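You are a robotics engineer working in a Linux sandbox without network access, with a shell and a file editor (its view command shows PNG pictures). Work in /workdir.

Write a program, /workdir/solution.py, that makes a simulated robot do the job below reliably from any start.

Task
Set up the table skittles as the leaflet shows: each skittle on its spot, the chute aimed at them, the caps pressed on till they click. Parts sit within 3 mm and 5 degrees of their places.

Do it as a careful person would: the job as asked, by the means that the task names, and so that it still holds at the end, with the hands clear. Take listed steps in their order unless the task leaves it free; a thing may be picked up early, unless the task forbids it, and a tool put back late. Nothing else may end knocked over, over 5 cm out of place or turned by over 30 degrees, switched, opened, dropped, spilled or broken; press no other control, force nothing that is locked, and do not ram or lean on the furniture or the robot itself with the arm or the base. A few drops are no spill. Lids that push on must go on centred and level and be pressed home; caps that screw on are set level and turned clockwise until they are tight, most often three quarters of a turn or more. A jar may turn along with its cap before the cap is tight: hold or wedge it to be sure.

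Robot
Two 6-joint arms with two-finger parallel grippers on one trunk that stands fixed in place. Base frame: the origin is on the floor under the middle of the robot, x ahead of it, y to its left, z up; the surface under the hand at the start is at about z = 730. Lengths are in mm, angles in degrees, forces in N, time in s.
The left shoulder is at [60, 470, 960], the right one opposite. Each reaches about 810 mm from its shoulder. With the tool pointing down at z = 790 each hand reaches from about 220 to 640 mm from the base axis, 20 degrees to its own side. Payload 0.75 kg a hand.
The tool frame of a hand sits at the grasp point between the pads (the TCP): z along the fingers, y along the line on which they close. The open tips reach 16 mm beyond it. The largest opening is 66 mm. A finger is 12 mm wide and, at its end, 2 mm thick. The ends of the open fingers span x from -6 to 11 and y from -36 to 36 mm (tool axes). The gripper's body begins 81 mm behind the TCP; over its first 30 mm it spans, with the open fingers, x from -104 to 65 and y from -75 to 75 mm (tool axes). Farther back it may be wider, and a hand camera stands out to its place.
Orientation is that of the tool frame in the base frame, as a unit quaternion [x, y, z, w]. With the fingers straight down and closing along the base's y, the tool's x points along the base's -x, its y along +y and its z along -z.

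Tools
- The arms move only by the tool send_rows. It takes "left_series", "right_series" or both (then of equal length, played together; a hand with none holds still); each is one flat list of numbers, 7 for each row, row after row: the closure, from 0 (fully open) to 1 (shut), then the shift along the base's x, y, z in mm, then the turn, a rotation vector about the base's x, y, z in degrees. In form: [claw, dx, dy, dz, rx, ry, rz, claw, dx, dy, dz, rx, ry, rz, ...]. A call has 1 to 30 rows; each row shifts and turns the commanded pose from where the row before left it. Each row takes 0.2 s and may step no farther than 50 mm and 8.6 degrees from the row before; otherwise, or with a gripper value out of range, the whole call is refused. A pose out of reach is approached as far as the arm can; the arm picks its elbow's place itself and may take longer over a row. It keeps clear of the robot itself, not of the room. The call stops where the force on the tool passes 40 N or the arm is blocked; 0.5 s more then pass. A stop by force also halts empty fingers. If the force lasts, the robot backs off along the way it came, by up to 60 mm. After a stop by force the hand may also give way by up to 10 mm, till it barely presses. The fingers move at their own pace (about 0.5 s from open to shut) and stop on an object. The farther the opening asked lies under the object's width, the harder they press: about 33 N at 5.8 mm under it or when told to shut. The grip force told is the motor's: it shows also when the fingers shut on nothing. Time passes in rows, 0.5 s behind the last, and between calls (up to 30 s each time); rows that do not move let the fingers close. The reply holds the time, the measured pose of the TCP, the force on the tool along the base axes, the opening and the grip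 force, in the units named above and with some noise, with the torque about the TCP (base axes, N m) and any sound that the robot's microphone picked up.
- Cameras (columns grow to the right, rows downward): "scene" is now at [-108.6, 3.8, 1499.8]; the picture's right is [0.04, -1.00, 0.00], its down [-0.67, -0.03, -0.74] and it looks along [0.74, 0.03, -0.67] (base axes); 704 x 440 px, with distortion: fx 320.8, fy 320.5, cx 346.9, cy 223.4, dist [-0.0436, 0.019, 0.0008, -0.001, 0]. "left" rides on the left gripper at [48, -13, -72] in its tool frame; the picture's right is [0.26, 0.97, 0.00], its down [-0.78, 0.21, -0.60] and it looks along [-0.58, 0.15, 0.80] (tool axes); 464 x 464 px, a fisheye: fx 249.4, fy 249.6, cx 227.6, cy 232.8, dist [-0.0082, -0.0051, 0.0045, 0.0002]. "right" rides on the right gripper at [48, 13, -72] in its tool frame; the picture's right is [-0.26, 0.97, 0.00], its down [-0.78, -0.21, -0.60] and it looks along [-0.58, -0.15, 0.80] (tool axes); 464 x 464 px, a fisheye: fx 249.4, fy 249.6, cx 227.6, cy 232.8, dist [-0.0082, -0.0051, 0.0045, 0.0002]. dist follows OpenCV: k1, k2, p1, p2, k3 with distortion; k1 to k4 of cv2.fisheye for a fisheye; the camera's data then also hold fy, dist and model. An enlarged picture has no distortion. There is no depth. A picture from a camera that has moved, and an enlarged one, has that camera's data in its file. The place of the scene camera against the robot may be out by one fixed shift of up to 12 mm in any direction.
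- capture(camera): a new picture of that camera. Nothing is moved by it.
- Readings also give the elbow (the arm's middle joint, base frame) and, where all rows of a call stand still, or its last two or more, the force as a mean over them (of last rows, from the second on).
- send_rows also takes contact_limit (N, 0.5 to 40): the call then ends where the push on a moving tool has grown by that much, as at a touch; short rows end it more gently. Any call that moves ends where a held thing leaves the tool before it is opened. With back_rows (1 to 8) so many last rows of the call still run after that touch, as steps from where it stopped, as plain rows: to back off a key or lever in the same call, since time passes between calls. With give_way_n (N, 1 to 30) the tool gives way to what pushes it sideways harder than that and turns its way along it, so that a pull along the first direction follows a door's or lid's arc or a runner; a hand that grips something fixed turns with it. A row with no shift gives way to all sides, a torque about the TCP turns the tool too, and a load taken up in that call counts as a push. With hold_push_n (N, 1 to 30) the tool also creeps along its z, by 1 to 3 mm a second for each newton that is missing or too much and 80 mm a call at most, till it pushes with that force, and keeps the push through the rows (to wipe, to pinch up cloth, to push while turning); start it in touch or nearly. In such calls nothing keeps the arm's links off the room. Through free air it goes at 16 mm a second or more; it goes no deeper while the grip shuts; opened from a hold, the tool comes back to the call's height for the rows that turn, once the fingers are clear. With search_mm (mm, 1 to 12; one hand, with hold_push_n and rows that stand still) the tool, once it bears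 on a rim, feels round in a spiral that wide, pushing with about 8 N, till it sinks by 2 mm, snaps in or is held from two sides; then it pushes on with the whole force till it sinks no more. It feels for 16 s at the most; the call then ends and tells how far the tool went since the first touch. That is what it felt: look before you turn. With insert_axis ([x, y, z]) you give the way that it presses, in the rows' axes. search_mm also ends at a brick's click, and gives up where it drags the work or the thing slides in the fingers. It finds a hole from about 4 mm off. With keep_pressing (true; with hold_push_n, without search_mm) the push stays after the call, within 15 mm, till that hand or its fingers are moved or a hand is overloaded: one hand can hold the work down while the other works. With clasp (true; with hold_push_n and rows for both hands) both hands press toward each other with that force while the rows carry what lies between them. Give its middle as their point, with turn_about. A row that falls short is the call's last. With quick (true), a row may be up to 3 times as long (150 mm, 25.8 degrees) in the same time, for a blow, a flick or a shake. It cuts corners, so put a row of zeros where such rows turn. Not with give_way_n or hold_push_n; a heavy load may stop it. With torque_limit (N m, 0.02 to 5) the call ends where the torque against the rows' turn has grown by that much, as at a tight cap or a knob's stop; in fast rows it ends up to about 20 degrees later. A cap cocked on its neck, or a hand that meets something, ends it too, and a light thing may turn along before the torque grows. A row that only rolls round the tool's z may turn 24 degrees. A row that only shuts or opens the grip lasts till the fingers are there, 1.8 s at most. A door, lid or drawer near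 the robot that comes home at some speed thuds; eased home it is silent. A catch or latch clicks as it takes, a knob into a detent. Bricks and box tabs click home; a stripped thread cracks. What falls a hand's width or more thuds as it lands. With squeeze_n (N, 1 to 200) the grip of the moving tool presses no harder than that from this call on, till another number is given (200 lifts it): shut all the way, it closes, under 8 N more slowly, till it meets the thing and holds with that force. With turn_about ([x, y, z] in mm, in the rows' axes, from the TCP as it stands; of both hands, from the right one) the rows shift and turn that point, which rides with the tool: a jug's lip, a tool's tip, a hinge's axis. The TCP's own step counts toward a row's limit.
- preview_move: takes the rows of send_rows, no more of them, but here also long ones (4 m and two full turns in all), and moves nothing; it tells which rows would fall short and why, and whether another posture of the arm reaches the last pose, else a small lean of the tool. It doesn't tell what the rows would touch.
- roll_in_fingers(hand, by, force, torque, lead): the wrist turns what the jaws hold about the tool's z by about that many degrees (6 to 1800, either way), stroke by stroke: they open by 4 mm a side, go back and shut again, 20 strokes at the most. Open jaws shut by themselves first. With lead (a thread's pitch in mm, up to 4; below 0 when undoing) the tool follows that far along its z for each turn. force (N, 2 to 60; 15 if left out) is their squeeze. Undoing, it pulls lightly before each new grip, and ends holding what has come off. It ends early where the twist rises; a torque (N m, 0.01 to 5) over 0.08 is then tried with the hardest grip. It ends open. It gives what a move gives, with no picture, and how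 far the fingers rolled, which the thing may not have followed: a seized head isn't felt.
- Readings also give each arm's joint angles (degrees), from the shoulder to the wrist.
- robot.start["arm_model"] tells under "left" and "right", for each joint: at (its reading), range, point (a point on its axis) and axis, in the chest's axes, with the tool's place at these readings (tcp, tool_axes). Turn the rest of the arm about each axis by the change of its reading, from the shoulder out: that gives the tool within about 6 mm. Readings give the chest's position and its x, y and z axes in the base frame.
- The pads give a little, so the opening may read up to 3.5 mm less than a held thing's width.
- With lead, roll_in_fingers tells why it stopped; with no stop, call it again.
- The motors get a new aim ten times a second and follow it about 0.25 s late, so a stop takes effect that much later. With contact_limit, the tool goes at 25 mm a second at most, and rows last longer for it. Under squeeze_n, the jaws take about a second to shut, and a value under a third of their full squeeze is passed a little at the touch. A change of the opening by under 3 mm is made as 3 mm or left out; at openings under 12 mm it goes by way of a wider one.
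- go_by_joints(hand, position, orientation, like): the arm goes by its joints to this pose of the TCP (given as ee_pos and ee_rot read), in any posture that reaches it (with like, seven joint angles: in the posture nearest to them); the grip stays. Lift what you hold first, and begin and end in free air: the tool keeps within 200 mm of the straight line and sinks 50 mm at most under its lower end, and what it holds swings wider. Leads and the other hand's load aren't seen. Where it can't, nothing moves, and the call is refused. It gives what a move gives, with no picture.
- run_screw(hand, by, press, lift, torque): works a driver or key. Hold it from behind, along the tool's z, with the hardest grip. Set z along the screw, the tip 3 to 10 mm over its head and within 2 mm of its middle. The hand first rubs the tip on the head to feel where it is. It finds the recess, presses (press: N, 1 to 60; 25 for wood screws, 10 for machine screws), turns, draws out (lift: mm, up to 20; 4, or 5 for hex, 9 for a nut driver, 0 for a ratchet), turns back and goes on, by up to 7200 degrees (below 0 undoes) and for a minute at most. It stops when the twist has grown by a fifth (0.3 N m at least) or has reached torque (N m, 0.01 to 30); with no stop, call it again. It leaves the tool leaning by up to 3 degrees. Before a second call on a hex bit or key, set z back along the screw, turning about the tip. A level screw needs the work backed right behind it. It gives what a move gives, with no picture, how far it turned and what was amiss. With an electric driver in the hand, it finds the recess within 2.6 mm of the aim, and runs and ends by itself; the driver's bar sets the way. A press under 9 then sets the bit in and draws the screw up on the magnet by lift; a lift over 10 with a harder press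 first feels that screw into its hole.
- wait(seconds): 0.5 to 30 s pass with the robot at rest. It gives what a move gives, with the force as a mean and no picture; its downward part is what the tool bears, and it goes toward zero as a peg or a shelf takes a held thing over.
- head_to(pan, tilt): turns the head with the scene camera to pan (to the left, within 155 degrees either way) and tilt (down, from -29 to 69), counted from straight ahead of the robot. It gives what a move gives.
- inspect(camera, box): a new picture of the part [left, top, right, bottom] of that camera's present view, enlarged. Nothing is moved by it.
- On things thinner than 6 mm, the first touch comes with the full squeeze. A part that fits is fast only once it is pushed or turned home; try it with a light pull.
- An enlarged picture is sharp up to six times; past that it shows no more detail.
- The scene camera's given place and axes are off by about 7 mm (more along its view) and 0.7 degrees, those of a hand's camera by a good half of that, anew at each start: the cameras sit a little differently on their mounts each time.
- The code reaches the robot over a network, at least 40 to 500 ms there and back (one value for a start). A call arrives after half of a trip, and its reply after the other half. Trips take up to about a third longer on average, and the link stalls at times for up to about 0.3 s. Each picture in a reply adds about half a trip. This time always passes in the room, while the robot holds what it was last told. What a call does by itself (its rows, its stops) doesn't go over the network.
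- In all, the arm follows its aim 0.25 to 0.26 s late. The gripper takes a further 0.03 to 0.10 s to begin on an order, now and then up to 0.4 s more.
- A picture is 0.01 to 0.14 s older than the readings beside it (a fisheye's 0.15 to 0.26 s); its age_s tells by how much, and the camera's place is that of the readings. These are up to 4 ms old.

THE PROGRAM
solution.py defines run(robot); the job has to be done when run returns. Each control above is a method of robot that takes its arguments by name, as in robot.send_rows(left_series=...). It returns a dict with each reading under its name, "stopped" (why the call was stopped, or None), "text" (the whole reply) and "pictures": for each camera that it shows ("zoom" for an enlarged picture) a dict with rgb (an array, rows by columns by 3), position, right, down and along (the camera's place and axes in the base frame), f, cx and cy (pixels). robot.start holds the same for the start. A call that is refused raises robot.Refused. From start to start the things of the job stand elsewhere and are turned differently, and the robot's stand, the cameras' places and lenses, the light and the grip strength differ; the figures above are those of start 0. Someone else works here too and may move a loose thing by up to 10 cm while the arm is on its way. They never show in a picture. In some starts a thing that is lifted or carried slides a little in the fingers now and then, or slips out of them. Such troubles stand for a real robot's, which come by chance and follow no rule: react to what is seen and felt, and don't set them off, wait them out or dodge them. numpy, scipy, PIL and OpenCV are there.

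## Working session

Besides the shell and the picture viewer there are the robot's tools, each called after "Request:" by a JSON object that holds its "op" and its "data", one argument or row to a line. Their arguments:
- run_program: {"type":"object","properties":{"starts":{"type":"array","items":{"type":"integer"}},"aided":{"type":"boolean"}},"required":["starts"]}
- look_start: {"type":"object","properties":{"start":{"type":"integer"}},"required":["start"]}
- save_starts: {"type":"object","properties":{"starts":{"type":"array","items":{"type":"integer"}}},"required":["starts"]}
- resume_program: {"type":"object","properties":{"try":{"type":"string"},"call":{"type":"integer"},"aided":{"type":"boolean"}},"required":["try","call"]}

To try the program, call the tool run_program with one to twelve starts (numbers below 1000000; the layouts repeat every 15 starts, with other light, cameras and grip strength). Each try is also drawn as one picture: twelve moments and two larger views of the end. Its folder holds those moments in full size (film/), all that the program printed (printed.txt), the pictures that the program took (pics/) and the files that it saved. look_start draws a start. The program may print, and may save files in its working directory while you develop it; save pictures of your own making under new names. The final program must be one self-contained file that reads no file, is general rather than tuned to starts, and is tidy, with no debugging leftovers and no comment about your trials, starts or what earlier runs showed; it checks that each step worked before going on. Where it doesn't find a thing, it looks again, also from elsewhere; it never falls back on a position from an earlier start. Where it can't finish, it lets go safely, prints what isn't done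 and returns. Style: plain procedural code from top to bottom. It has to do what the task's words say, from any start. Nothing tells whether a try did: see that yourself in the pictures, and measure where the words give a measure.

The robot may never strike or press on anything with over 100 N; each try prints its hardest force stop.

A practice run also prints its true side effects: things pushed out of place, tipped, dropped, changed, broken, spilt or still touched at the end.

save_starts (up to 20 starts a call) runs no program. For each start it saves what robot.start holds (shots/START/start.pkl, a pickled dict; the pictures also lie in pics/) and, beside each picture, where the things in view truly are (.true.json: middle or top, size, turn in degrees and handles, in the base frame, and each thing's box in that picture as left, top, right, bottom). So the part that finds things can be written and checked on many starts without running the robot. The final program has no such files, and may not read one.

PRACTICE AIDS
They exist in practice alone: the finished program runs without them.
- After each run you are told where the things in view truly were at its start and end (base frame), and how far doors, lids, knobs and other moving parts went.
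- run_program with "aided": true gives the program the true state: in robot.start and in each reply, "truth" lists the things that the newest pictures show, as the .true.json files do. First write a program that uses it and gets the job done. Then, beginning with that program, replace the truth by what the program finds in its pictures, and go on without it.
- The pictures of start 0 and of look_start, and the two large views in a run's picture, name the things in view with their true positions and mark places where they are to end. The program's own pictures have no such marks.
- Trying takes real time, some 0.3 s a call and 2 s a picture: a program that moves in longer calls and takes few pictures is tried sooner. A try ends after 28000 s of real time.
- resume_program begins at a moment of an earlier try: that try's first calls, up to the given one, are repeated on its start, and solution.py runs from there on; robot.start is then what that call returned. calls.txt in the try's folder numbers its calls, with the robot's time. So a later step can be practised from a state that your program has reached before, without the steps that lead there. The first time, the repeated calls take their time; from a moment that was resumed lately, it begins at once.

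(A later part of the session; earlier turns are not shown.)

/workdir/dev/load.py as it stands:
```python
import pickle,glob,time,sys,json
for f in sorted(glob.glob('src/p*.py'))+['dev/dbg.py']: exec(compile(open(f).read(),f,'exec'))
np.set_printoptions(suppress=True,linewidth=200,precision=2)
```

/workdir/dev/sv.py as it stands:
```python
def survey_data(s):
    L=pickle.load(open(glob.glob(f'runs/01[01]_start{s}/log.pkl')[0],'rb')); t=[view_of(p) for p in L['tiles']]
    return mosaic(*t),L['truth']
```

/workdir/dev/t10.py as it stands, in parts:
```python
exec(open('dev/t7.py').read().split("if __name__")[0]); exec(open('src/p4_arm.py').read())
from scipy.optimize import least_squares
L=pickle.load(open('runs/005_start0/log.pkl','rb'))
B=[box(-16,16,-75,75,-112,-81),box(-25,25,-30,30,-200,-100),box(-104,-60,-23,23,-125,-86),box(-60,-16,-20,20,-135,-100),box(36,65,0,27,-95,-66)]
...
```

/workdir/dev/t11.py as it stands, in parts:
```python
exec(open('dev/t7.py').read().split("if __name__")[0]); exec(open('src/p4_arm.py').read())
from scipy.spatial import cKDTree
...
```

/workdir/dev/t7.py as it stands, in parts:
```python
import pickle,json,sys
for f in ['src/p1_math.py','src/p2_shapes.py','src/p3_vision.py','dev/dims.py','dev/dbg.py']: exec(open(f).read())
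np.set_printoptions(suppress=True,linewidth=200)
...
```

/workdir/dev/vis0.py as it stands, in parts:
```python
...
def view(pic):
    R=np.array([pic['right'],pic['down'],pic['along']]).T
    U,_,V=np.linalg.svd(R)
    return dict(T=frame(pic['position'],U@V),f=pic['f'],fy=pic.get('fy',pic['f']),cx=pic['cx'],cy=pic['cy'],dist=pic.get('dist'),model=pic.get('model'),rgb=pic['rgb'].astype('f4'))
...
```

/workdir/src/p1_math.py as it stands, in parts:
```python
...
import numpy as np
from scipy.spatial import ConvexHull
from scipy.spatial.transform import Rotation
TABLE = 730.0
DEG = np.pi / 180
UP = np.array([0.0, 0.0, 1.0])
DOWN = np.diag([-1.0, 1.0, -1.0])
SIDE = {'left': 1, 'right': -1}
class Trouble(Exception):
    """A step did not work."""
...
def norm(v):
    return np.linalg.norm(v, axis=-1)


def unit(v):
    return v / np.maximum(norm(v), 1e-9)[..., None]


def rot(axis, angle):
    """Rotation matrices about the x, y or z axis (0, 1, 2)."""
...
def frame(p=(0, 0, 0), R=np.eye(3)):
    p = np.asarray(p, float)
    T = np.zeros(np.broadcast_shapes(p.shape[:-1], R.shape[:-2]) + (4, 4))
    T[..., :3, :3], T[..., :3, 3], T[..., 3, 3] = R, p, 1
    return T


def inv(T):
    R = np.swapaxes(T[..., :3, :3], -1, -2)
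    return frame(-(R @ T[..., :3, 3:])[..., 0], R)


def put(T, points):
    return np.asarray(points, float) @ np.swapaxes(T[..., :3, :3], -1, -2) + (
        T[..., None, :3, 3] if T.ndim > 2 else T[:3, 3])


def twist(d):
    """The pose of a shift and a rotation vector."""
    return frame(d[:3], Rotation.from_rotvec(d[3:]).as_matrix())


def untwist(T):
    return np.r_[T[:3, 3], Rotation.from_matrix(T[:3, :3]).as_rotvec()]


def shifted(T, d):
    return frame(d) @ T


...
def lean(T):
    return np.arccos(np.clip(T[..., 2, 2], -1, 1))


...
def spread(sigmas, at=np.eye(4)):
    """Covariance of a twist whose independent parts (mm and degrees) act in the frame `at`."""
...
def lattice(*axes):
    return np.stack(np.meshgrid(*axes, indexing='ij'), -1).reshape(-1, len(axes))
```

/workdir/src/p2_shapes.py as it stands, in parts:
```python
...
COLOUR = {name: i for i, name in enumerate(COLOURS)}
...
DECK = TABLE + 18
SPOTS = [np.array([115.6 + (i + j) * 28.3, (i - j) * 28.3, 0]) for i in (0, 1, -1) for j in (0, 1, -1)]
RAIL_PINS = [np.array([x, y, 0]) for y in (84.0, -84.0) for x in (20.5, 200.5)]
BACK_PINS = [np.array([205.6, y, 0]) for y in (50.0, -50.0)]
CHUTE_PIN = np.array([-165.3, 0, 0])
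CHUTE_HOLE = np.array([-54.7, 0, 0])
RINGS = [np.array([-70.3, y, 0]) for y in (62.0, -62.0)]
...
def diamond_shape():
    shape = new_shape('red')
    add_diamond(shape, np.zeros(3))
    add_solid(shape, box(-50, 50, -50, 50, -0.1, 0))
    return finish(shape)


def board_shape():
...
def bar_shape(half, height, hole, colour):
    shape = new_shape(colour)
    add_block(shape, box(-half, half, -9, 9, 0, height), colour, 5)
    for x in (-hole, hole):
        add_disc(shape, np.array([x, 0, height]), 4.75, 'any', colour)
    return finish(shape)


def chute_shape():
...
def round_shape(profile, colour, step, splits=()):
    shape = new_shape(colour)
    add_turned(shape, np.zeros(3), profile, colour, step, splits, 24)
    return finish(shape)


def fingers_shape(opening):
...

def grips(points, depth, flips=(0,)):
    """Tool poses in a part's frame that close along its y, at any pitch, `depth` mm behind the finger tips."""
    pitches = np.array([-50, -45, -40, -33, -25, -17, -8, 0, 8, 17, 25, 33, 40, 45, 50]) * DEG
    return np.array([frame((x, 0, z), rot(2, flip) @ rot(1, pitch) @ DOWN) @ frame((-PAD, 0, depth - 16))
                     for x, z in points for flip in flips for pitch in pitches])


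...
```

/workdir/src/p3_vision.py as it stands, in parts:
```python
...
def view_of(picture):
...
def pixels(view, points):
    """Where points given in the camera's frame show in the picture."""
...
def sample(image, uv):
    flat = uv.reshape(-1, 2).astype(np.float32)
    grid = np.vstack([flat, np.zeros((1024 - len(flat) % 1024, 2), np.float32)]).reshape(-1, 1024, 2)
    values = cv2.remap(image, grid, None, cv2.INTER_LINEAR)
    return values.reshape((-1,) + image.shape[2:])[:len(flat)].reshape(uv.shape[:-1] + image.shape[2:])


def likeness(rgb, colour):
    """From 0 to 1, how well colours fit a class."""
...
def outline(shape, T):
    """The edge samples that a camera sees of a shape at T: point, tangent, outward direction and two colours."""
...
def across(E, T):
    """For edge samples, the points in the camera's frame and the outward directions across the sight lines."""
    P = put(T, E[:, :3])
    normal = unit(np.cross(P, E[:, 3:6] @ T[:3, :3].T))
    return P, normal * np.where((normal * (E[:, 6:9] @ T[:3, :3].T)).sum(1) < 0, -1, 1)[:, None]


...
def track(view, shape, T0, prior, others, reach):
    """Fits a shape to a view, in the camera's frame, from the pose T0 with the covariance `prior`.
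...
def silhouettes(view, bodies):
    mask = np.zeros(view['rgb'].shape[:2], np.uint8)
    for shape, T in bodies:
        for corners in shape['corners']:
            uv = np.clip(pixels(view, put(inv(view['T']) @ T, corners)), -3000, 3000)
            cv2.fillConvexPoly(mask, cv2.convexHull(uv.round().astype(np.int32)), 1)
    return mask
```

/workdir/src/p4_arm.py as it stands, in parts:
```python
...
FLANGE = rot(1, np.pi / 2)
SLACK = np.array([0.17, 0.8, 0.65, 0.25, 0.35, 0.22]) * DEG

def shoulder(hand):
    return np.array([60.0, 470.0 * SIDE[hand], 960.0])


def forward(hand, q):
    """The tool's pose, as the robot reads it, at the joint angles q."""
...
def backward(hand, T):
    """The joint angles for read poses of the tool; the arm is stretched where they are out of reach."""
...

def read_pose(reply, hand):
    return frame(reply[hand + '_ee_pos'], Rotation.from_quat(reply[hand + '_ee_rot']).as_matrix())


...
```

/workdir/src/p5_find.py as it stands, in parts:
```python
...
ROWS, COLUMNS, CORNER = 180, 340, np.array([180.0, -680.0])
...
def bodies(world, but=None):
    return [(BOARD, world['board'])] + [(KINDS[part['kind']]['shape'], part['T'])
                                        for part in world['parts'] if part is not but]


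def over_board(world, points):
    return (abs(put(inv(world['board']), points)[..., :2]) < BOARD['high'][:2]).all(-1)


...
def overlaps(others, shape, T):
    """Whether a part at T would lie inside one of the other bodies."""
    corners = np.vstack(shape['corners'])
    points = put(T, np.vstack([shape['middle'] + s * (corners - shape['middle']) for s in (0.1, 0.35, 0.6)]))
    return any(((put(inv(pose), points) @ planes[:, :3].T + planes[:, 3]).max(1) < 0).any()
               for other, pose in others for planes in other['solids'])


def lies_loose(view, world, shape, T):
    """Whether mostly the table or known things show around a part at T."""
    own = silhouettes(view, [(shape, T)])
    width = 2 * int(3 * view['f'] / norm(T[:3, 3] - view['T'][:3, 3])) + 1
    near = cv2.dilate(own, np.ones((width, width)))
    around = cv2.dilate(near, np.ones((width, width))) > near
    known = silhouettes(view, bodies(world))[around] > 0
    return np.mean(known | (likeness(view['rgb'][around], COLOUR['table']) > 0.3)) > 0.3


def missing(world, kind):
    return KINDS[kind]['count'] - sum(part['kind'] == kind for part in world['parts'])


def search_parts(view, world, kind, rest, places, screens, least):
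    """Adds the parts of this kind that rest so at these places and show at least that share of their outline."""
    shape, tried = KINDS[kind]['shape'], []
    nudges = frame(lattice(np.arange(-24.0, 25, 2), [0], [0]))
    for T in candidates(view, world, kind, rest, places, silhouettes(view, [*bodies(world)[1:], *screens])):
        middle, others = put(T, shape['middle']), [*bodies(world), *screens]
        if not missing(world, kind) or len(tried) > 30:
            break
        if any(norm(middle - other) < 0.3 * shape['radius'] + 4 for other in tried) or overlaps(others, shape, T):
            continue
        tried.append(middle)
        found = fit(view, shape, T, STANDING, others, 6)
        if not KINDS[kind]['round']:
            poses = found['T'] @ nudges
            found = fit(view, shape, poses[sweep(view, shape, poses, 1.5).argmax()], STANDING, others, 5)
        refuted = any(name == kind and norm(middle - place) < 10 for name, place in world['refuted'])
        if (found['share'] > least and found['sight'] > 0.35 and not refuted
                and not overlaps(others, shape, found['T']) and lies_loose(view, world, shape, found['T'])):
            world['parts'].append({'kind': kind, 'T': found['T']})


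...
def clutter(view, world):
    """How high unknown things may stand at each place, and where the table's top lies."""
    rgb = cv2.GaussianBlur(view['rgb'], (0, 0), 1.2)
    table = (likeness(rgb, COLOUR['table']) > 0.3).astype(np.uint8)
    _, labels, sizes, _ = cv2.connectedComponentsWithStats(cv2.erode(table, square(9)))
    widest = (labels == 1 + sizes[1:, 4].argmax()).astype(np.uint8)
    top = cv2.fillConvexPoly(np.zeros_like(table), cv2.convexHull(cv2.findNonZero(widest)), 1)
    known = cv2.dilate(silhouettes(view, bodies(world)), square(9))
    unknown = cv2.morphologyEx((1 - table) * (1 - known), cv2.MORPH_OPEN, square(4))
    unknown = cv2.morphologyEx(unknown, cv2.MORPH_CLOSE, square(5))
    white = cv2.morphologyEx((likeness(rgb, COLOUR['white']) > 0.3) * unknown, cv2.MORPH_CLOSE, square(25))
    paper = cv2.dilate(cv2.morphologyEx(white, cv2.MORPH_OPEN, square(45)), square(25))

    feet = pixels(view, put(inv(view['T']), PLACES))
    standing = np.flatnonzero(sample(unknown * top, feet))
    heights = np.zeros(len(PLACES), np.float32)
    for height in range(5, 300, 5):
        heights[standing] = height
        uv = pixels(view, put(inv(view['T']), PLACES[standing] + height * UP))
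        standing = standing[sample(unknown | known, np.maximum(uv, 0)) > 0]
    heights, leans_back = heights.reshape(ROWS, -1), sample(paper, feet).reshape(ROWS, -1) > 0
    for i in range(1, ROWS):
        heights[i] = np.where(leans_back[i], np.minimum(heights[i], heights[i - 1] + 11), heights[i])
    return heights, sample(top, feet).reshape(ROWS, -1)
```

View /workdir/v/a.png

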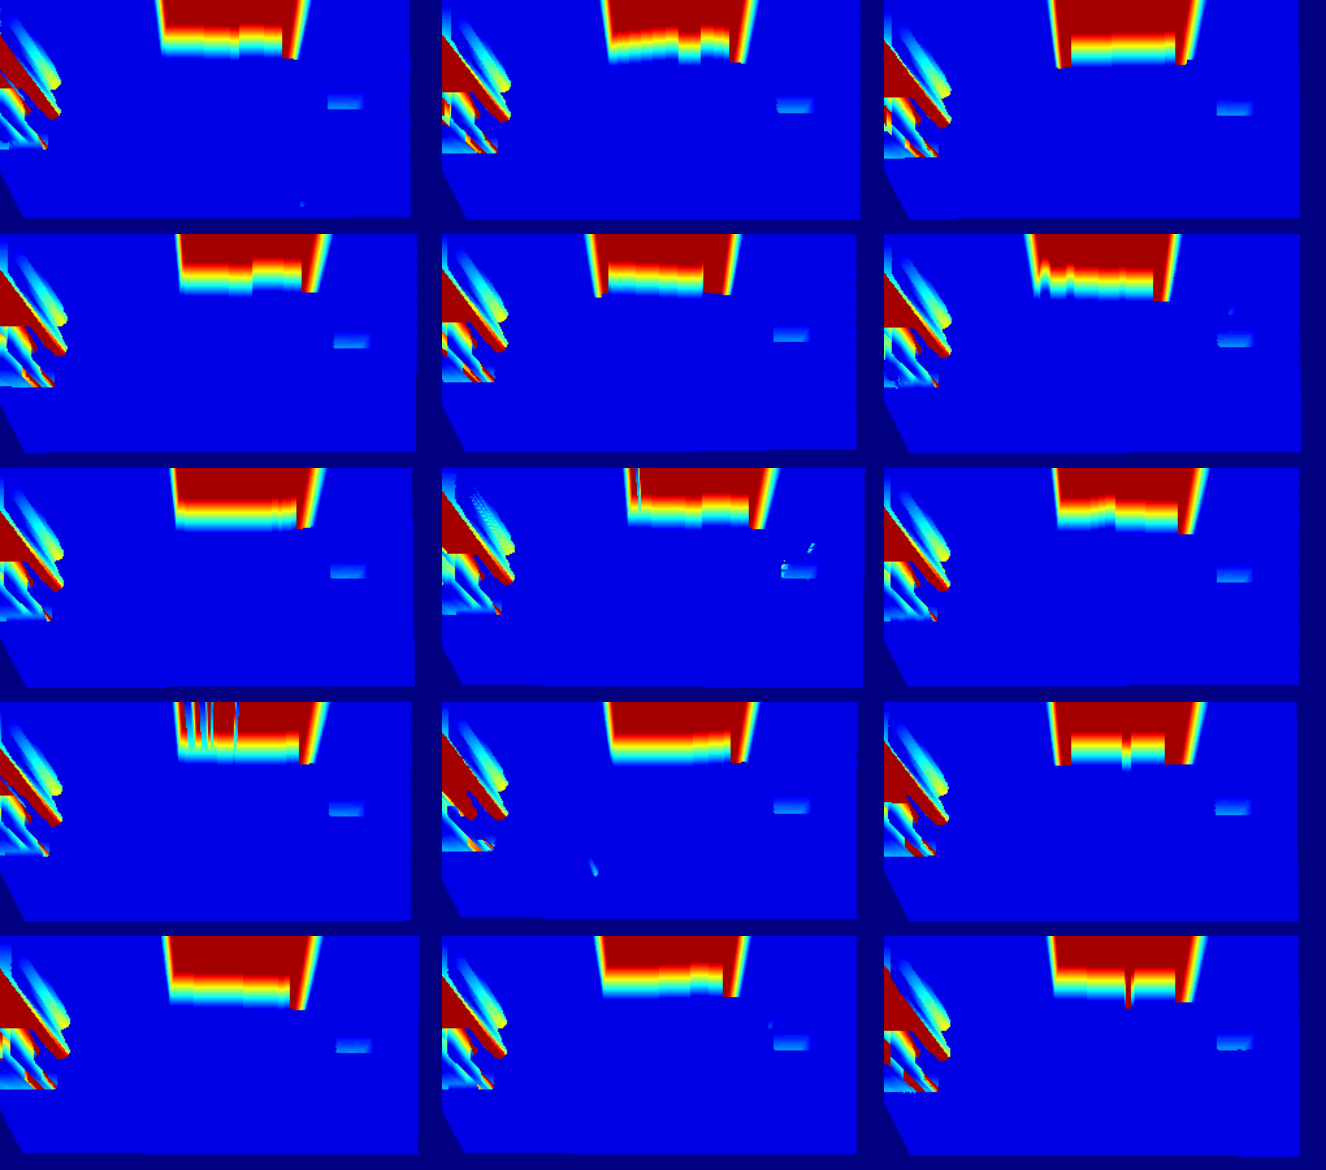

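```bash
cd /workdir && python - <<'E'
s=open('src/p5_find.py').read()
a=s.index('def lies_loose('); b=s.index('def missing(')
s=s[:a]+'''def lies_loose(view, world, shape, T):
    """Whether the table or known things show around the foot of a part at T."""
    seen_at = inv(view['T']) @ T
    P, out = across(outline(shape, seen_at), seen_at)
    uv = pixels(view, P + 4 * out)[np.argsort(put(view['T'], P)[:, 2])]
    uv = uv[sample(silhouettes(view, [(shape, T)]), uv) == 0]
    uv = uv[:len(uv) // 2 + 1]
    known = sample(silhouettes(view, bodies(world)), uv) > 0
    return np.sum(known | (likeness(sample(view['rgb'], uv), COLOUR['table']) > 0.3)) > 0.8 * len(uv)


'''+s[b:]
a=s.index("    white = cv2.morph"); b=s.index("    feet = pixels")
s=s[:a]+'''    labels = cv2.connectedComponents(unknown)[1]
    white = np.bincount(labels.ravel(), likeness(rgb, COLOUR['white']).ravel() > 0.3)
    paper = ((white > 0.4 * np.bincount(labels.ravel())) & (white > 2000))[labels] * unknown

'''+s[b:]
open('src/p5_find.py','w').write(s)
E
export OMP_NUM_THREADS=1 OPENBLAS_NUM_THREADS=1; python dev/t14.py 0 1 2 3 4 5 6 7 > /tmp/a & python dev/t14.py 8 9 10 11 12 13 14 > /tmp/b; wait; cat /tmp/a /tmp/b | cut -c1-170
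python - <<'E'
import pickle
st=pickle.load(open('shots/0/start.pkl','rb'))
print(str(st['arm_model']['right'])[:1500])
E
```

```text
0 t 43 board 0.88 miss ['rail'] ['rail'] shift [ 7.34 16.32] raw dev 2.1 affine res 1.1 minshare 0.92 [[387, -376], [502, -388], [369, -438], [269, -251]]
1 t 16 board 0.88 miss [] [] shift [-1.63 -6.74] raw dev 1.3 affine res 0.7 minshare 0.93 [[422, -370], [373, -408], [381, -294], [491, -522]]
2 t 19 board 0.85 miss [] [] shift [-15.25   0.3 ] raw dev 3.9 affine res 1.1 minshare 0.93 [[518, -450], [321, -362], [378, -406], [297, -524]]
3 t 26 board 0.85 miss [] [] shift [-5.4  -3.06] raw dev 5.7 affine res 1.5 minshare 0.78 [[484, -423], [256, -394], [537, -536], [627, -352]]
4 t 18 board 0.80 miss [] [] shift [11.35  3.41] raw dev 2.2 affine res 0.7 minshare 0.96 [[531, -328], [456, -336], [425, -427], [487, -372]]
5 t 20 board 0.88 miss [] [] shift [-4.93 -2.07] raw dev 2.6 affine res 1.5 minshare 0.82 [[474, -350], [388, -398], [301, -351], [659, -388]]
6 t 16 board 0.90 miss [] [] shift [-0.21  6.8 ] raw dev 5.2 affine res 1.2 minshare 0.92 [[518, -467], [373, -355], [517, -359], [522, -409]]
7 t 19 board 0.86 miss [] [] shift [  8.03 -18.96] raw dev 8.2 affine res 0.7 minshare 0.69 [[530, -379], [344, -228], [456, -381], [409, -308]]
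8 t 19 board 0.86 miss [] [] shift [-6.92  0.56] raw dev 2.3 affine res 1.0 minshare 0.92 [[346, -355], [428, -369], [286, -282], [477, -535]]
9 t 18 board 0.89 miss [] [] shift [-8.05 12.69] raw dev 2.0 affine res 0.7 minshare 0.96 [[378, -404], [342, -504], [517, -375], [483, -346]]
10 t 30 board 0.88 miss [] [] shift [5.11 1.67] raw dev 6.3 affine res 1.0 minshare 0.86 [[374, -515], [528, -371], [432, -385], [305, -370]]
11 t 18 board 0.83 miss [] [] shift [-4.88  5.26] raw dev 3.5 affine res 1.4 minshare 0.97 [[345, -424], [515, -461], [361, -363], [462, -346]]
12 t 16 board 0.88 miss [] [] shift [-11.02 -10.23] raw dev 8.6 affine res 0.9 minshare 0.94 [[510, -423], [254, -255], [382, -360], [228, -294]]
13 t 20 board 0.89 miss [] [] shift [-5.24  3.2 ] raw dev 2.7 affine res 0.9 minshare 0.58 [[488, -527], [544, -495], [383, -393], [428, -286]]
14 t 49 board 0.84 miss ['rail'] ['rail'] shift [-8.21 -0.72] raw dev 2.3 affine res 0.9 minshare 0.93 [[296, -363], [367, -497], [354, -379], [646, -300]]
{'at': [45.85, 27.99, 0.0, 67.9, 0.02, 84.96, 45.71], 'range': [[-175.0, 175.0], [-104.0, 70.0], [0.0, 0.0], [2.0, 178.0], [-175.0, 175.0], [-105.0, 126.0], [-175.0, 175.0]], 'point': [[60.0, -470.0, -48.1], [60.0, -470.0, 0.0], [60.0, -470.0, 0.0], [194.7, -331.3, 237.0], [333.3, -188.5, 216.5], [402.6, -117.1, 206.2], [401.5, -118.2, 101.5]], 'axis': [[0.0, 0.0, 1.0], [-0.7175, 0.6966, 0.0], [0.0, 0.0, 0.0], [-0.7175, 0.6966, 0.0], [0.6929, 0.7137, -0.1025], [-0.7175, 0.6966, 0.0004], [-0.0105, -0.0102, -0.9999]], 'slides': [False, False, False, False, False, False, False], 'tcp': [400.5, -119.2, 6.5], 'tool_axes': [[-1.0, -0.0016, 0.0097], [-0.0017, 0.9999, -0.0102], [-0.0097, -0.0102, -0.9999]]}
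```

```bash
cd /workdir && python - <<'E'
s=open('src/p5_find.py').read()
old=s[s.index("        if (found['share'] > least and found['sight']"):s.index("            world['parts'].append({'kind': kind, 'T': found['T']})")]
new='''        if found['share'] < least or found['sight'] < 0.35 or refuted or overlaps(others, shape, found['T']):
            continue
        if not KINDS[kind]['round'] or lies_loose(view, world, shape, found['T']):
'''
s=s.replace(old,new).replace("{'kind': kind, 'T': found['T']}","{'kind': kind, 'T': found['T'], 'slot': None}")
open('src/p5_find.py','w').write(s)

s=open('src/p2_shapes.py').read()
a=s.index('def grips(')
s=s[:a]+'''def hand_points(opening):
    """Points on the gripper's skin, in the tool frame."""
    points = []
    for s in np.r_[0:0.5:0.06, 0.5:1.01:0.125]:
        xs = np.linspace(-1.2 - 20 * s, 8.7 + 11 * s, 3 + int(4 * s))
        ys = opening / 2 + np.array([5.5 * s, 1.6 + 23.6 * s])
        points.append(lattice(xs, np.r_[ys, -ys], [16 - 55 * s]))
    for *ends, step in ((-27, 27, opening / 2 + 5, opening / 2 + 27, -81, -45, 10), (-32, 26, 0, 75, -100, -81, 9.5),
                        (-104, -60, 0, 23, -128, -86, 9), (-60, -32, 0, 14, -130, -100, 14), (38, 66, 0, 27, -88, -62, 9),
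                        (-38, 45, 0, 32, -160, -100, 16), (-45, 45, 0, 45, -245, -160, 23)):
        low, high = np.array(ends[::2]), np.array(ends[1::2])
        block = lattice(*[np.linspace(a, b, 2 + int((b - a) / step)) for a, b in zip(low, high)])
        block = block[(block[:, 0] == low[0]) | (block[:, 0] == high[0]) | (block[:, 1] == high[1]) | (block[:, 2] == high[2])]
        points += [block, block[block[:, 1] > 0] * [1, -1, 1]]
    return np.vstack(points)


def grips(points, depth, flips=(0,)):
    """Tool poses in a part's frame that close along its y on points (x, z), `depth` mm behind the finger tips."""
    pitches = np.array([-50, -45, -40, -33, -25, -17, -8, 0, 8, 17, 25, 33, 40, 45, 50]) * DEG
    return np.array([frame((x, 0, z), rot(2, flip) @ rot(1, pitch) @ DOWN) @ frame((-PAD, 0, depth - 16))
                     for x, z in points for flip in flips for pitch in pitches])


def new_kind(shape, count, width, turns, holds, rests, marks, balance=0.0):
    """A kind of part: its symmetries about z, the grips on it, how it can rest, and the points that must meet."""
    poses = []
    for R in [np.eye(3), *rests]:
        middle = R @ shape['middle']
        poses.append(frame((-middle[0], -middle[1], -(np.vstack(shape['corners']) @ R[2]).min()), R))
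    opening = width + (16 if turns > 2 else 20)
    return {'shape': shape, 'count': count, 'width': width, 'opening': opening, 'hand': hand_points(opening),
            'round': turns > 2, 'turns': frame(R=rot(2, np.arange(turns) * 2 * np.pi / turns)), 'grips': holds,
            'rests': poses, 'marks': np.array(marks, float), 'balance': balance}


def skittle_kind(colour, count):
    profile = [(8.35, 0), (11, 21), (10.75, 24.5), (5.3, 50.3), (7.55, 61), (7.4, 66.2), (3.1, 72)]
    holds = np.vstack([grips([(0, 63)], 8), grips([(0, 23)], 5)])
    return new_kind(round_shape(profile, colour, 2.5, (3,)), count, 18, 24, holds, [rot(1, 94.7 * DEG)], [(0, 0, 0)])


def new_slot(step, kind, place, entry=0.0, yaw=0.0):
    """Where a part belongs on the board. It meets its pins `entry` mm above there."""
    return {'step': step, 'kind': kind, 'T': frame(place, rot(2, yaw)), 'entry': entry}


PAD = 3.7
BOARD, DIAMOND = board_shape(), diamond_shape()
ON_SIDE = rot(0, np.pi / 2)
BALL = [(14 * np.sin(a), 14 - 14 * np.cos(a)) for a in np.linspace(0.15, np.pi - 0.15, 15)]
KINDS = {
    'rail': new_kind(bar_shape(106, 30, 90, 'brown'), 2, 18, 2,
                     grips([(x, z) for x in range(-90, 91, 18) for z in (20, 24)], 8), [ON_SIDE],
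                     [(-90, 0, 0), (90, 0, 0)]),
    'back board': new_kind(bar_shape(73, 50, 50, 'green'), 1, 18, 2,
                           grips([(x, 38) for x in range(-60, 61, 15)], 8), [ON_SIDE], [(-50, 0, 0), (50, 0, 0)]),
    'chute': new_kind(chute_shape(), 1, 38, 1,
                      grips([(-56, 42), (-40, 42), (-25, 40), (-8, 33), (10, 25), (28, 17)], 8, (0, np.pi)),
                      [ON_SIDE, ON_SIDE.T, rot(1, -np.pi / 2)], [CHUTE_HOLE, (0, 0, 0)], -22.0),
    'red skittle': skittle_kind('red', 1),
    'pale skittle': skittle_kind('pale', 8),
    'ball': new_kind(round_shape(BALL, 'white', 2.5), 2, 28, 24, grips([(0, 14)], 6), [], [(0, 0, 14)]),
    'cap': new_kind(round_shape([(8, 0), (7.9, 14.9), (4.5, 18.5)], 'brass', 1.5), 4, 16, 24,
                    grips([(0, 9.5)], 5), [rot(1, np.pi / 2), rot(1, np.pi)], [(0, 0, 0)]),
}
SLOTS = [
    *[new_slot(2, 'rail', (a + b) / 2, 40) for a, b in (RAIL_PINS[:2], RAIL_PINS[2:])],
    *[new_slot(3, 'cap', pin + 30 * UP, 10) for pin in RAIL_PINS],
    new_slot(4, 'chute', CHUTE_PIN - CHUTE_HOLE, 30),
    new_slot(4, 'back board', np.mean(BACK_PINS, 0), 30, np.pi / 2),
    *[new_slot(5, 'red skittle' if spot is SPOTS[0] else 'pale skittle', spot) for spot in SPOTS],
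    *[new_slot(6, 'ball', middle + 1.6 * UP) for middle in RINGS],
]
'''
import re
s=re.sub(r'\n{4,}','\n\n\n',s)
open('src/p2_shapes.py','w').write(s)

s=open('src/p1_math.py').read()
s=re.sub(r'\n{4,}','\n\n\n',s).replace('from scipy.spatial import ConvexHull','from scipy.optimize import least_squares\nfrom scipy.spatial import ConvexHull')
open('src/p1_math.py','w').write(s)

s=open('src/p4_arm.py').read()
s=s.replace("SLACK = np.array([0.17, 0.8, 0.65, 0.25, 0.35, 0.22]) * DEG",'''LIMITS = np.array([(-170, -100, 25, -170, 15, -171), (170, 67, 170, 170, 122, 171)]) * DEG
SLACK = np.array([0.08, 1.05, 0.3, 0.05, 0.1, 0.05]) * DEG  # the lead that overcomes each joint's friction
SAG = np.array([0, 1.1, 0.3, 0, 0, 0]) * DEG
STIFFNESS = np.array([300, 300, 400, 180, 180, 180]) * 1000.0  # N mm per radian
PARKING = {hand: frame((300, 480 * side, 1050), DOWN) for hand, side in SIDE.items()}''')
a=s.index('def read_pose(')
s=s[:a]+'''def tool_pose(arm, q):
    """Where the tool truly is at the joint readings q."""
    return arm['base'] @ forward(arm['hand'], q + arm['offsets']) @ arm['tool']


def joints_for(arm, T):
    return backward(arm['hand'], inv(arm['base']) @ T @ inv(arm['tool'])) - arm['offsets']


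def reachable(q):
    return ((q > LIMITS[0]) & (q < LIMITS[1])).all(-1)


def read_pose(reply, hand):
    return frame(reply[hand + '_ee_pos'], Rotation.from_quat(reply[hand + '_ee_rot']).as_matrix())


def take_reading(arm, reply):
    hand = arm['hand']
    arm['q'] = backward(hand, read_pose(reply, hand))
    arm['opening'], arm['force'] = reply[hand + '_opening'], np.array(reply[hand + '_wrist_force'])


def new_arm(start, hand):
    """An arm's state. The true place of its camera comes from where that sees the fingers."""
    view = view_of(start['pictures'][hand])
    given = inv(read_pose(start, hand)) @ view['T']
    fingers, prior = fingers_shape(start[hand + '_opening']), spread((3, 3, 3, 0.4, 0.4, 0.4), given)
    fits = [track(view, fingers, inv(given) @ frame(d), prior, [], 6) for d in (np.zeros(3), *3.5 * np.eye(3), *-3.5 * np.eye(3))]
    arm = {'hand': hand, 'given': given, 'mount': inv(max(fits, key=lambda found: found['share'])['T']),
           'base': np.eye(4), 'offsets': np.zeros(6), 'tool': np.eye(4), 'claw': 0.0, 'load': None}
    take_reading(arm, start)
    return arm


def anchor(robot, arm):
    """Parks the arm by its joints, after which its aim is known."""
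    hand, T = arm['hand'], PARKING[arm['hand']]
    q = backward(hand, T)
    take_reading(arm, robot.go_by_joints(hand=hand, position=T[:3, 3].tolist(), like=np.insert(q / DEG, 2, 0).tolist(),
                                         orientation=Rotation.from_matrix(T[:3, :3]).as_quat().tolist()))
    arm.update(aim=q, goal=arm['q'], way=np.zeros(6), bias=-SAG, anchored=True)


def play(robot, arm, aims):
    """Sends the arm's aim through these joint angles; gives the text of the last reply."""
    poses, rows = forward(arm['hand'], np.array([arm['aim'], *aims])), []
    for A, B in zip(poses, poses[1:]):
        step = np.r_[B[:3, 3] - A[:3, 3], untwist(B @ inv(A))[3:] / DEG]
        parts = int(max(norm(step[:3]) / 49, norm(step[3:]) / 8.4)) + 1
        rows += [[arm['claw'], *(step / parts)]] * parts
    for i in range(0, len(rows), 30):
        reply = robot.send_rows(**{arm['hand'] + '_series': np.ravel(rows[i:i + 30]).tolist()})
        take_reading(arm, reply)
        if reply['stopped']:
            arm.update(aim=arm['q'] + arm['bias'], goal=arm['q'], way=np.zeros(6), anchored=False)
            raise Trouble(f"the {arm['hand']} arm was stopped: {reply['stopped']}")
    arm['aim'] = aims[-1]
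    return reply['text']


def glide(robot, arm, path):
    """Moves through joint angles, with each joint's aim ahead by its slack in the way that it last went."""
    aims = []
    for goal in path:
        change = goal - arm['goal']
        length = norm(forward(arm['hand'], goal)[:3, 3] - forward(arm['hand'], arm['goal'])[:3, 3])
        count = int(max(length / 32, abs(change).sum() / (8 * DEG))) + 1
        for k in range(count):
            arm['way'] = np.clip(arm['way'] + change / count / (0.15 * DEG), -1, 1)
            aims.append(arm['goal'] + change * (k + 1) / count + arm['bias'] + arm['way'] * SLACK)
        arm['goal'] = goal
    return play(robot, arm, aims + aims[-1:])


def column(arm, T, height):
    """Joint angles from T straight up, in growing steps, as far as the arm reaches."""
    rises = np.array([0, 2.5, 6, 11, 18, 28, 42, 60, 80, 105, 130, 160, 190, 220])
    q = joints_for(arm, shifted(T, np.outer([*rises[rises < height - 1], height], UP)))
    if not reachable(q[0]):
        raise Trouble(f"the {arm['hand']} arm cannot reach there")
    return list(q[np.logical_and.accumulate(reachable(q))])


def lower(robot, arm, T, height, approach=(), learn=0.8):
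    """Comes straight down to T from this height, and learns from how far the arm falls short."""
    glide(robot, arm, [*approach, *column(arm, T, height)[::-1]])
    miss = untwist(inv(tool_pose(arm, arm['q'])) @ T) * learn * [1, 1, 1, 0.6, 0.6, 0.6]
    arm['bias'] = arm['bias'] + joints_for(arm, T @ twist(miss)) - arm['goal']


def rise(robot, arm, height):
    glide(robot, arm, column(arm, tool_pose(arm, arm['goal']), height)[1:] or [arm['goal']])


def set_fingers(robot, arm, opening):
    arm['claw'] = 1 - opening / 66
    play(robot, arm, [arm['aim']] * 2)


def look(robot, arm):
    """A view from the hand's camera, and the fingers that stand in it."""
    view = view_of(robot.capture(camera=arm['hand'])['pictures'][arm['hand']])
    arm['q'] = backward(arm['hand'], view['T'] @ inv(arm['given']))
    T = tool_pose(arm, arm['q'])
    return {**view, 'T': T @ arm['mount']}, (fingers_shape(arm['opening']), T)
'''
open('src/p4_arm.py','w').write(s)
E
cat > src/p6_plan.py <<'E'


# ---------------------------------------------------------------- planning

CELLS = lattice(CORNER[0] - 1 + 2 * np.arange(2 * ROWS), CORNER[1] - 1 + 2 * np.arange(2 * COLUMNS)).reshape(2 * ROWS, -1, 2)
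BERTHS = ((2, np.inf), (6, 2.0), (12, 0.7), (22, 0.25))  # what it costs to come this near to a thing
TIPS = np.array([0, -14, 14, -22, 22, -30, 30]) * DEG
RELAY = 3.0


def cell_of(points):
    index = ((points[..., :2] - CELLS[0, 0]) / 2 + 0.5).astype(int)
    return np.clip(index[..., 0], 0, 2 * ROWS - 1), np.clip(index[..., 1], 0, 2 * COLUMNS - 1)


def raised(heights, things):
    """The height map with these bodies in it."""
    heights = heights.copy()
    for shape, T in things:
        for planes, corners in zip(shape['solids'], shape['corners']):
            rows, columns = cell_of(put(T, corners))
            patch = np.s_[rows.min():rows.max() + 1, columns.min():columns.max() + 1]
            normals = planes[:, :3] @ T[:3, :3].T
            slant = np.where(abs(normals[:, 2]) < 1e-6, 1e-6, normals[:, 2])
            z = (normals @ T[:3, 3] - planes[:, 3] - CELLS[patch] @ normals[:, :2].T) / slant
            top, bottom = np.where(slant > 0, z, np.inf).min(-1), np.where(slant < 0, z, -np.inf).max(-1)
            heights[patch] = np.maximum(heights[patch], np.where(top > bottom, top, 0))
    return heights


def widened(heights, berth):
    return cv2.dilate(heights, cv2.getStructuringElement(cv2.MORPH_ELLIPSE, (berth + 1, berth + 1)))


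def space_of(world, but=None):
    """Height maps of all things, widened by each berth."""
    heights = raised(TABLE + world['clutter'].repeat(2, 0).repeat(2, 1), bodies(world, but))
    return [widened(heights, berth) for berth, _ in BERTHS]


def hand_cost(arm, poses, points, space):
    """How awkward these tool poses are; infinite where the hand cannot come straight down to them."""
    q = joints_for(arm, poses)
    able = reachable(q) & reachable(joints_for(arm, shifted(poses, 90 * UP))) & (poses[:, 2, 2] < -0.55)
    q, T, costs = q[able], poses[able], np.full(len(poses), np.inf)
    tilt, slant = np.arccos(np.minimum(-T[:, 2, 2], 1)), np.arccos(T[:, 2, :3] @ unit(arm['mount'][:3, 3]))
    cost = 0.4 * (tilt / (35 * DEG)) ** 2 + 0.6 * (slant / (60 * DEG)) ** 2
    cost += (np.maximum(50 * DEG - q[:, 2], 0) / (25 * DEG)) ** 2
    cost += 0.05 * np.maximum(np.maximum(LIMITS[0] - q, q - LIMITS[1])[:, 3:].max(1) / DEG + 12, 0)
    skin = put(T, points)
    cell = cell_of(skin)
    for (berth, price), heights in zip(BERTHS, space):
        headroom = np.minimum(berth, 1.5 + 0.2 * (16 - points[:, 2]))
        cost[(skin[..., 2] - headroom < heights[cell]).any(1)] += price
    costs[able] = cost
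    return costs


def options(arm, kind, T, holds, space, tips=(0,)):
    """For each grip on a part at T, the least cost and the tool pose that has it.

    A bar that is out of reach from above can be gripped askew; it then tips into line with the closing fingers.
    """
    about = KINDS[kind]
    pivots = frame(put(holds, [(PAD, 0, 8)])[:, 0])
    rolls = frame(R=rot(0, tips))[:, None, None]
    poses = (T @ about['turns'][:, None] @ pivots @ rolls @ inv(pivots) @ holds).reshape(-1, len(holds), 4, 4)
    level = np.broadcast_to(abs((T @ about['turns'])[:, 2, 1]) < 0.12, (len(tips), len(about['turns']))).ravel()
    costs = np.full(poses.shape[:2], np.inf)
    space = [raised(space[0], [(about['shape'], T)]), *space[1:]]
    costs[level] = hand_cost(arm, poses[level].reshape(-1, 4, 4), about['hand'], space).reshape(-1, len(holds))
    costs += np.repeat([0.6 * bool(tip) + (tip / (30 * DEG)) ** 2 for tip in tips], len(about['turns']))[:, None]
    return costs.min(0), poses[costs.argmin(0), np.arange(len(holds))]


def grip_prices(kind):
    """Grips far from a part's balance point cost more, and so do those that hide a skittle from the camera."""
    about = KINDS[kind]
    points = put(about['grips'], [(PAD, 0, 8)])[:, 0]
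    return ((points[:, 0] - about['balance']) / 75) ** 2 + 0.6 * (points[:, 2] < about['shape']['high'][2] - 45) * about['round']


def stations(world, kind, rests, space):
    """Poses on bare, level ground near both arms at which a part can be set down."""
    about, found = KINDS[kind], []
    places = lattice(np.arange(250.0, 640, 15), np.arange(-240.0, 241, 15), [TABLE])
    places += np.outer(over_board(world, places), (DECK - TABLE) * UP)
    places = places[np.argsort(np.maximum(*[norm(places - shoulder(hand)) for hand in SIDE]))]
    hollows = -widened(-space[0], 16)
    for rest in rests:
        corners = put(rest, np.vstack(about['shape']['corners']))
        low, high = corners.min(0), corners.max(0)
        footprint = lattice(*[np.linspace(low[i], high[i], 2 + int((high[i] - low[i]) / 12)) for i in (0, 1)], [0])
        upright = about['round'] and abs(rest[2, 2]) > 0.99
        for yaw in [0] if upright else np.arange(0, 180 if len(about['turns']) == 2 else 360, 30) * DEG:
            poses = frame(places, rot(2, yaw))
            cell = cell_of(put(poses, footprint))
            poses = poses[((space[3][cell] < places[:, 2:] + 1) & (hollows[cell] > places[:, 2:] - 1)).all(1)]
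            for _ in range(8 if upright else 3):
                found += list(poses[:1] @ rest)
                poses = poses[norm(poses[:, :3, 3] - poses[:1, :3, 3]) > 60]
    return found


def plan(arms, world, part, target, space):
    """The cheapest way to bring a part to the target, or to any station if that is None.

    Gives its cost and its first leg: the hand, the tool pose at which it grips, and where it sets the part down.
    """
    kind = part['kind']
    about, prices = KINDS[kind], grip_prices(kind)
    tips = TIPS if lean(part['T']) < 0.1 and not about['round'] else (0,)
    starts = [options(arm, kind, part['T'], about['grips'], space, tips) for arm in arms.values()]
    first = np.concatenate([costs + prices for costs, _ in starts])
    if not np.isfinite(first).any():
        return np.inf, None

    def costs_at(T):
        return np.concatenate([options(arm, kind, T, about['grips'], space)[0] for arm in arms.values()])

    stops, costs, to_go = [], np.zeros((0, len(first))), np.zeros(0)
    if target is not None:
        stops, costs, to_go = [target], costs_at(target)[None], np.zeros(1)
    if target is None or not (first + costs).min() <= first.min() + costs.min() + RELAY:
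        rests = [rest for i, rest in enumerate(about['rests']) if i == 0 or rest[2, :3] @ part['T'][2, :3] > 0.95]
        spare = stations(world, kind, rests, space)
        stops, costs = stops + spare, np.vstack([costs, *map(costs_at, spare)])
        to_go = np.r_[to_go, np.full(len(spare), 0 if target is None else np.inf)]
        for _ in range(3):
            arrival = (costs + to_go[:, None]).min(0, initial=np.inf)
            to_go = np.minimum(to_go, RELAY + (costs + np.tile(prices, 2) + arrival).min(1))
    totals = first + costs + to_go[:, None]
    if not np.isfinite(totals).any():
        return np.inf, None
    stop, grip = np.unravel_index(totals.argmin(), totals.shape)
    side, grip = divmod(grip, len(prices))
    return totals.min(), {'hand': list(arms)[side], 'pose': starts[side][1][grip], 'hold': about['grips'][grip], 'to': stops[stop]}


def route(arm, T, space):
    """Joint angles from where the arm is, up and over all things to above T, and how high above T they end."""
    points = hand_points(66 * (1 - arm['claw']))
    if arm['load']:
        points = np.vstack([points, put(arm['load']['held'], KINDS[arm['load']['kind']]['shape']['edges'][:, :3])])
    A = tool_pose(arm, arm['goal'])
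    heights = [max(TABLE + 120 - put(end, points)[:, 2].min(), least) for end, least in ((A, 0), (T, 15))]
    up, down = column(arm, A, heights[0]), column(arm, T, heights[1])
    halfway = tool_pose(arm, (up[-1] + down[-1]) / 2)
    inward, best = unit((shoulder(arm['hand']) - halfway[:3, 3]) * [1, 1, 0]), (-np.inf, [])
    for higher, nearer in sorted(lattice([0, 40, 80, 140], [0, 50, 110]), key=sum):
        via = joints_for(arm, shifted(halfway, higher * UP + nearer * inward))
        if reachable(via):
            skin = put(tool_pose(arm, np.vstack([np.linspace(up[-1], via, 16), np.linspace(via, down[-1], 16)])), points)
            cell = cell_of(skin)
            merit = sum(min((skin[..., 2] - layer[cell]).min(), 20) for layer in space[1:])
            best = max(best, (merit, [via]), key=lambda choice: choice[0])
    return up[1:] + best[1], heights[1]


def travel(robot, arm, T, space):
    approach, height = route(arm, T, space)
    lower(robot, arm, T, height, approach, 1.0)
E
cat > dev/t17.py <<'E'
exec(open('dev/load.py').read())
def fake_arm(h): return dict(hand=h,base=np.eye(4),offsets=np.zeros(6),tool=np.eye(4),mount=frame([48,-13*SIDE[h],-72]),claw=0,load=None)
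arms={h:fake_arm(h) for h in SIDE}
def desc(arm,T):
    q=joints_for(arm,T)/DEG; return 't%2.0f/%3.0f e%3.0f'%(np.arccos(-T[2,2])/DEG,np.arcsin(T[2,1])/DEG,q[2])
for s in sys.argv[2:]:
    v,world=pickle.load(open(f'dev/w{s}.pkl','rb')); t0=time.time(); B=world['board']
    for p in world['parts']: p['slot']=None
    def key(sl):
        P=(B@sl['T'])[:3,3]
        return (sl['step'], P[0] if sl['kind']=='rail' else -min(norm(P-shoulder(h)) for h in SIDE))
    out=[]
    for sl in sorted(SLOTS,key=key):
        target=B@sl['T']; cands=[p for p in world['parts'] if p['kind']==sl['kind'] and p['slot'] is None]
        cands.sort(key=lambda p:norm(p['T'][:3,3]-target[:3,3])); done=False
        for part in cands:
            space=space_of(world,part); c,leg=plan(arms,world,part,target,space)
            if leg: break
        if not leg: out.append(sl['kind'][:4]+':FAIL'); print(s,sl['kind'],'FAIL',[p['T'][:2,3].round() for p in cands]); continue
        n=0; c0=c; txt=''
        while True:
            n+=1; arm=arms[leg['hand']]; pl=options(arm,part['kind'],leg['to'],leg['hold'][None],space)
            txt+=' | %s %s x%3.0f z%2.0f -> %s (%s) %.1f'%(leg['hand'][0],desc(arm,leg['pose']),leg['hold'][0,3],leg['hold'][2,3],desc(arm,pl[1][0]),leg['to'][:3,3].round(),pl[0][0])
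            part['T']=leg['to']
            if leg['to'] is target or n>3: break
            c,leg=plan(arms,world,part,target,space)
        part['slot']=sl; out.append('%s:%.1f/%d'%(sl['kind'][:2],c0,n))
        if sys.argv[1]=='v': print(sl['kind'][:5],'%.1f'%c0,txt)
    print(s,'%.0fs'%(time.time()-t0),' '.join(out),flush=True)
E
export OMP_NUM_THREADS=1 OPENBLAS_NUM_THREADS=1; python dev/t14.py 0 14 | cut -c1-100; python dev/t17.py v 0
```

```text
0 t 19 board 0.88 miss [] [] shift [ 7.31 16.31] raw dev 2.1 affine res 1.1 minshare 0.92 [[387, -37
14 t 19 board 0.84 miss [] [] shift [-8.15 -0.72] raw dev 2.3 affine res 0.9 minshare 0.95 [[296, -3
rail 2.6  | r t28/ 22 e 46 x 24 z31 -> t17/  0 e 96 ([ 447. -164.  748.]) 0.2
rail 9.5  | l t34/-30 e 45 x 60 z31 -> t17/  0 e 55 ([250.   0. 730.]) 0.2 | r t25/  0 e 57 x 25 z30 -> t25/  0 e 39 ([ 615. -164.  748.]) 0.4
cap 1.0  | r t33/  0 e105 x  9 z17 -> t33/  0 e 47 ([615. -74. 778.]) 0.6
cap 0.5  | r t 8/  0 e125 x  5 z20 -> t 8/  0 e 53 ([ 615. -254.  778.]) 0.4
cap 0.5  | r t 8/ -0 e131 x  5 z20 -> t 8/  0 e 69 ([447. -74. 778.]) 0.4
cap 0.5  | r t 8/  0 e130 x  5 z20 -> t 8/  0 e101 ([ 447. -254.  778.]) 0.4
chute 4.8  | l t29/-14 e 47 x 17 z31 -> t25/  0 e 59 ([250.   0. 730.]) 0.2 | l t17/  0 e 86 x-31 z47 -> t17/  0 e 50 ([531.  57. 748.]) 0.2
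back  2.6  | r t33/ 22 e 46 x 52 z44 -> t25/  0 e110 ([ 531. -259.  748.]) 0.6
pale  1.1  | r t40/ -0 e 45 x  8 z67 -> t40/  0 e 60 ([ 588. -169.  748.]) 0.5
pale  3.6  | l t 8/ -0 e 54 x  5 z70 -> t 8/  0 e 73 ([250.   0. 730.]) 0.1 | r t17/  0 e 67 x  6 z70 -> t17/  0 e 49 ([ 560. -141.  748.]) 0.2
pale  3.6  | l t 8/ -0 e 88 x  5 z70 -> t 8/  0 e 73 ([250.   0. 730.]) 0.1 | r t17/  0 e 67 x  6 z70 -> t17/  0 e 50 ([ 531. -113.  748.]) 0.2
pale  3.6  | l t 8/ -0 e 71 x  5 z70 -> t 8/  0 e 73 ([250.   0. 730.]) 0.1 | r t 8/  0 e 73 x  5 z70 -> t 8/  0 e 63 ([ 559. -198.  748.]) 0.1
red s 3.8  | l t17/ -0 e 50 x  6 z70 -> t17/  0 e 67 ([250.   0. 730.]) 0.2 | r t 8/  0 e 73 x  5 z70 -> t 8/  0 e 67 ([ 531. -169.  748.]) 0.4
pale  3.8  | l t 8/ -0 e103 x  5 z70 -> t 8/  0 e 73 ([250.   0. 730.]) 0.1 | r t 8/  0 e 73 x  5 z70 -> t 8/  0 e 70 ([ 503. -141.  748.]) 0.4
pale  3.6  | l t 8/ -0 e 80 x  5 z70 -> t 8/  0 e 73 ([250.   0. 730.]) 0.1 | r t 8/  0 e 73 x  5 z70 -> t 8/  0 e 54 ([ 531. -226.  748.]) 0.1
pale  3.8  | l t 8/ -0 e102 x  5 z70 -> t 8/  0 e 73 ([250.   0. 730.]) 0.1 | r t 8/  0 e 73 x  5 z70 -> t 8/  0 e 82 ([ 503. -198.  748.]) 0.4
pale  3.8  | l t 8/ -0 e128 x  5 z70 -> t 8/  0 e 73 ([250.   0. 730.]) 0.1 | r t 8/  0 e 73 x  5 z70 -> t 8/  0 e 84 ([ 475. -169.  748.]) 0.4
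0 ball FAIL [array([ 373., -208.]), array([ 525., -322.])]
ball 0.4  | r t17/  0 e115 x  6 z22 -> t17/  0 e 42 ([469.  17. 750.]) 0.2
0 8s ra:2.6/1 ra:9.5/2 ca:1.0/1 ca:0.5/1 ca:0.5/1 ca:0.5/1 ch:4.8/2 ba:2.6/1 pa:1.1/1 pa:3.6/2 pa:3.6/2 pa:3.6/2 re:3.8/2 pa:3.8/2 pa:3.6/2 pa:3.8/2 pa:3.8/2 ball:FAIL ba:0.4/1
```

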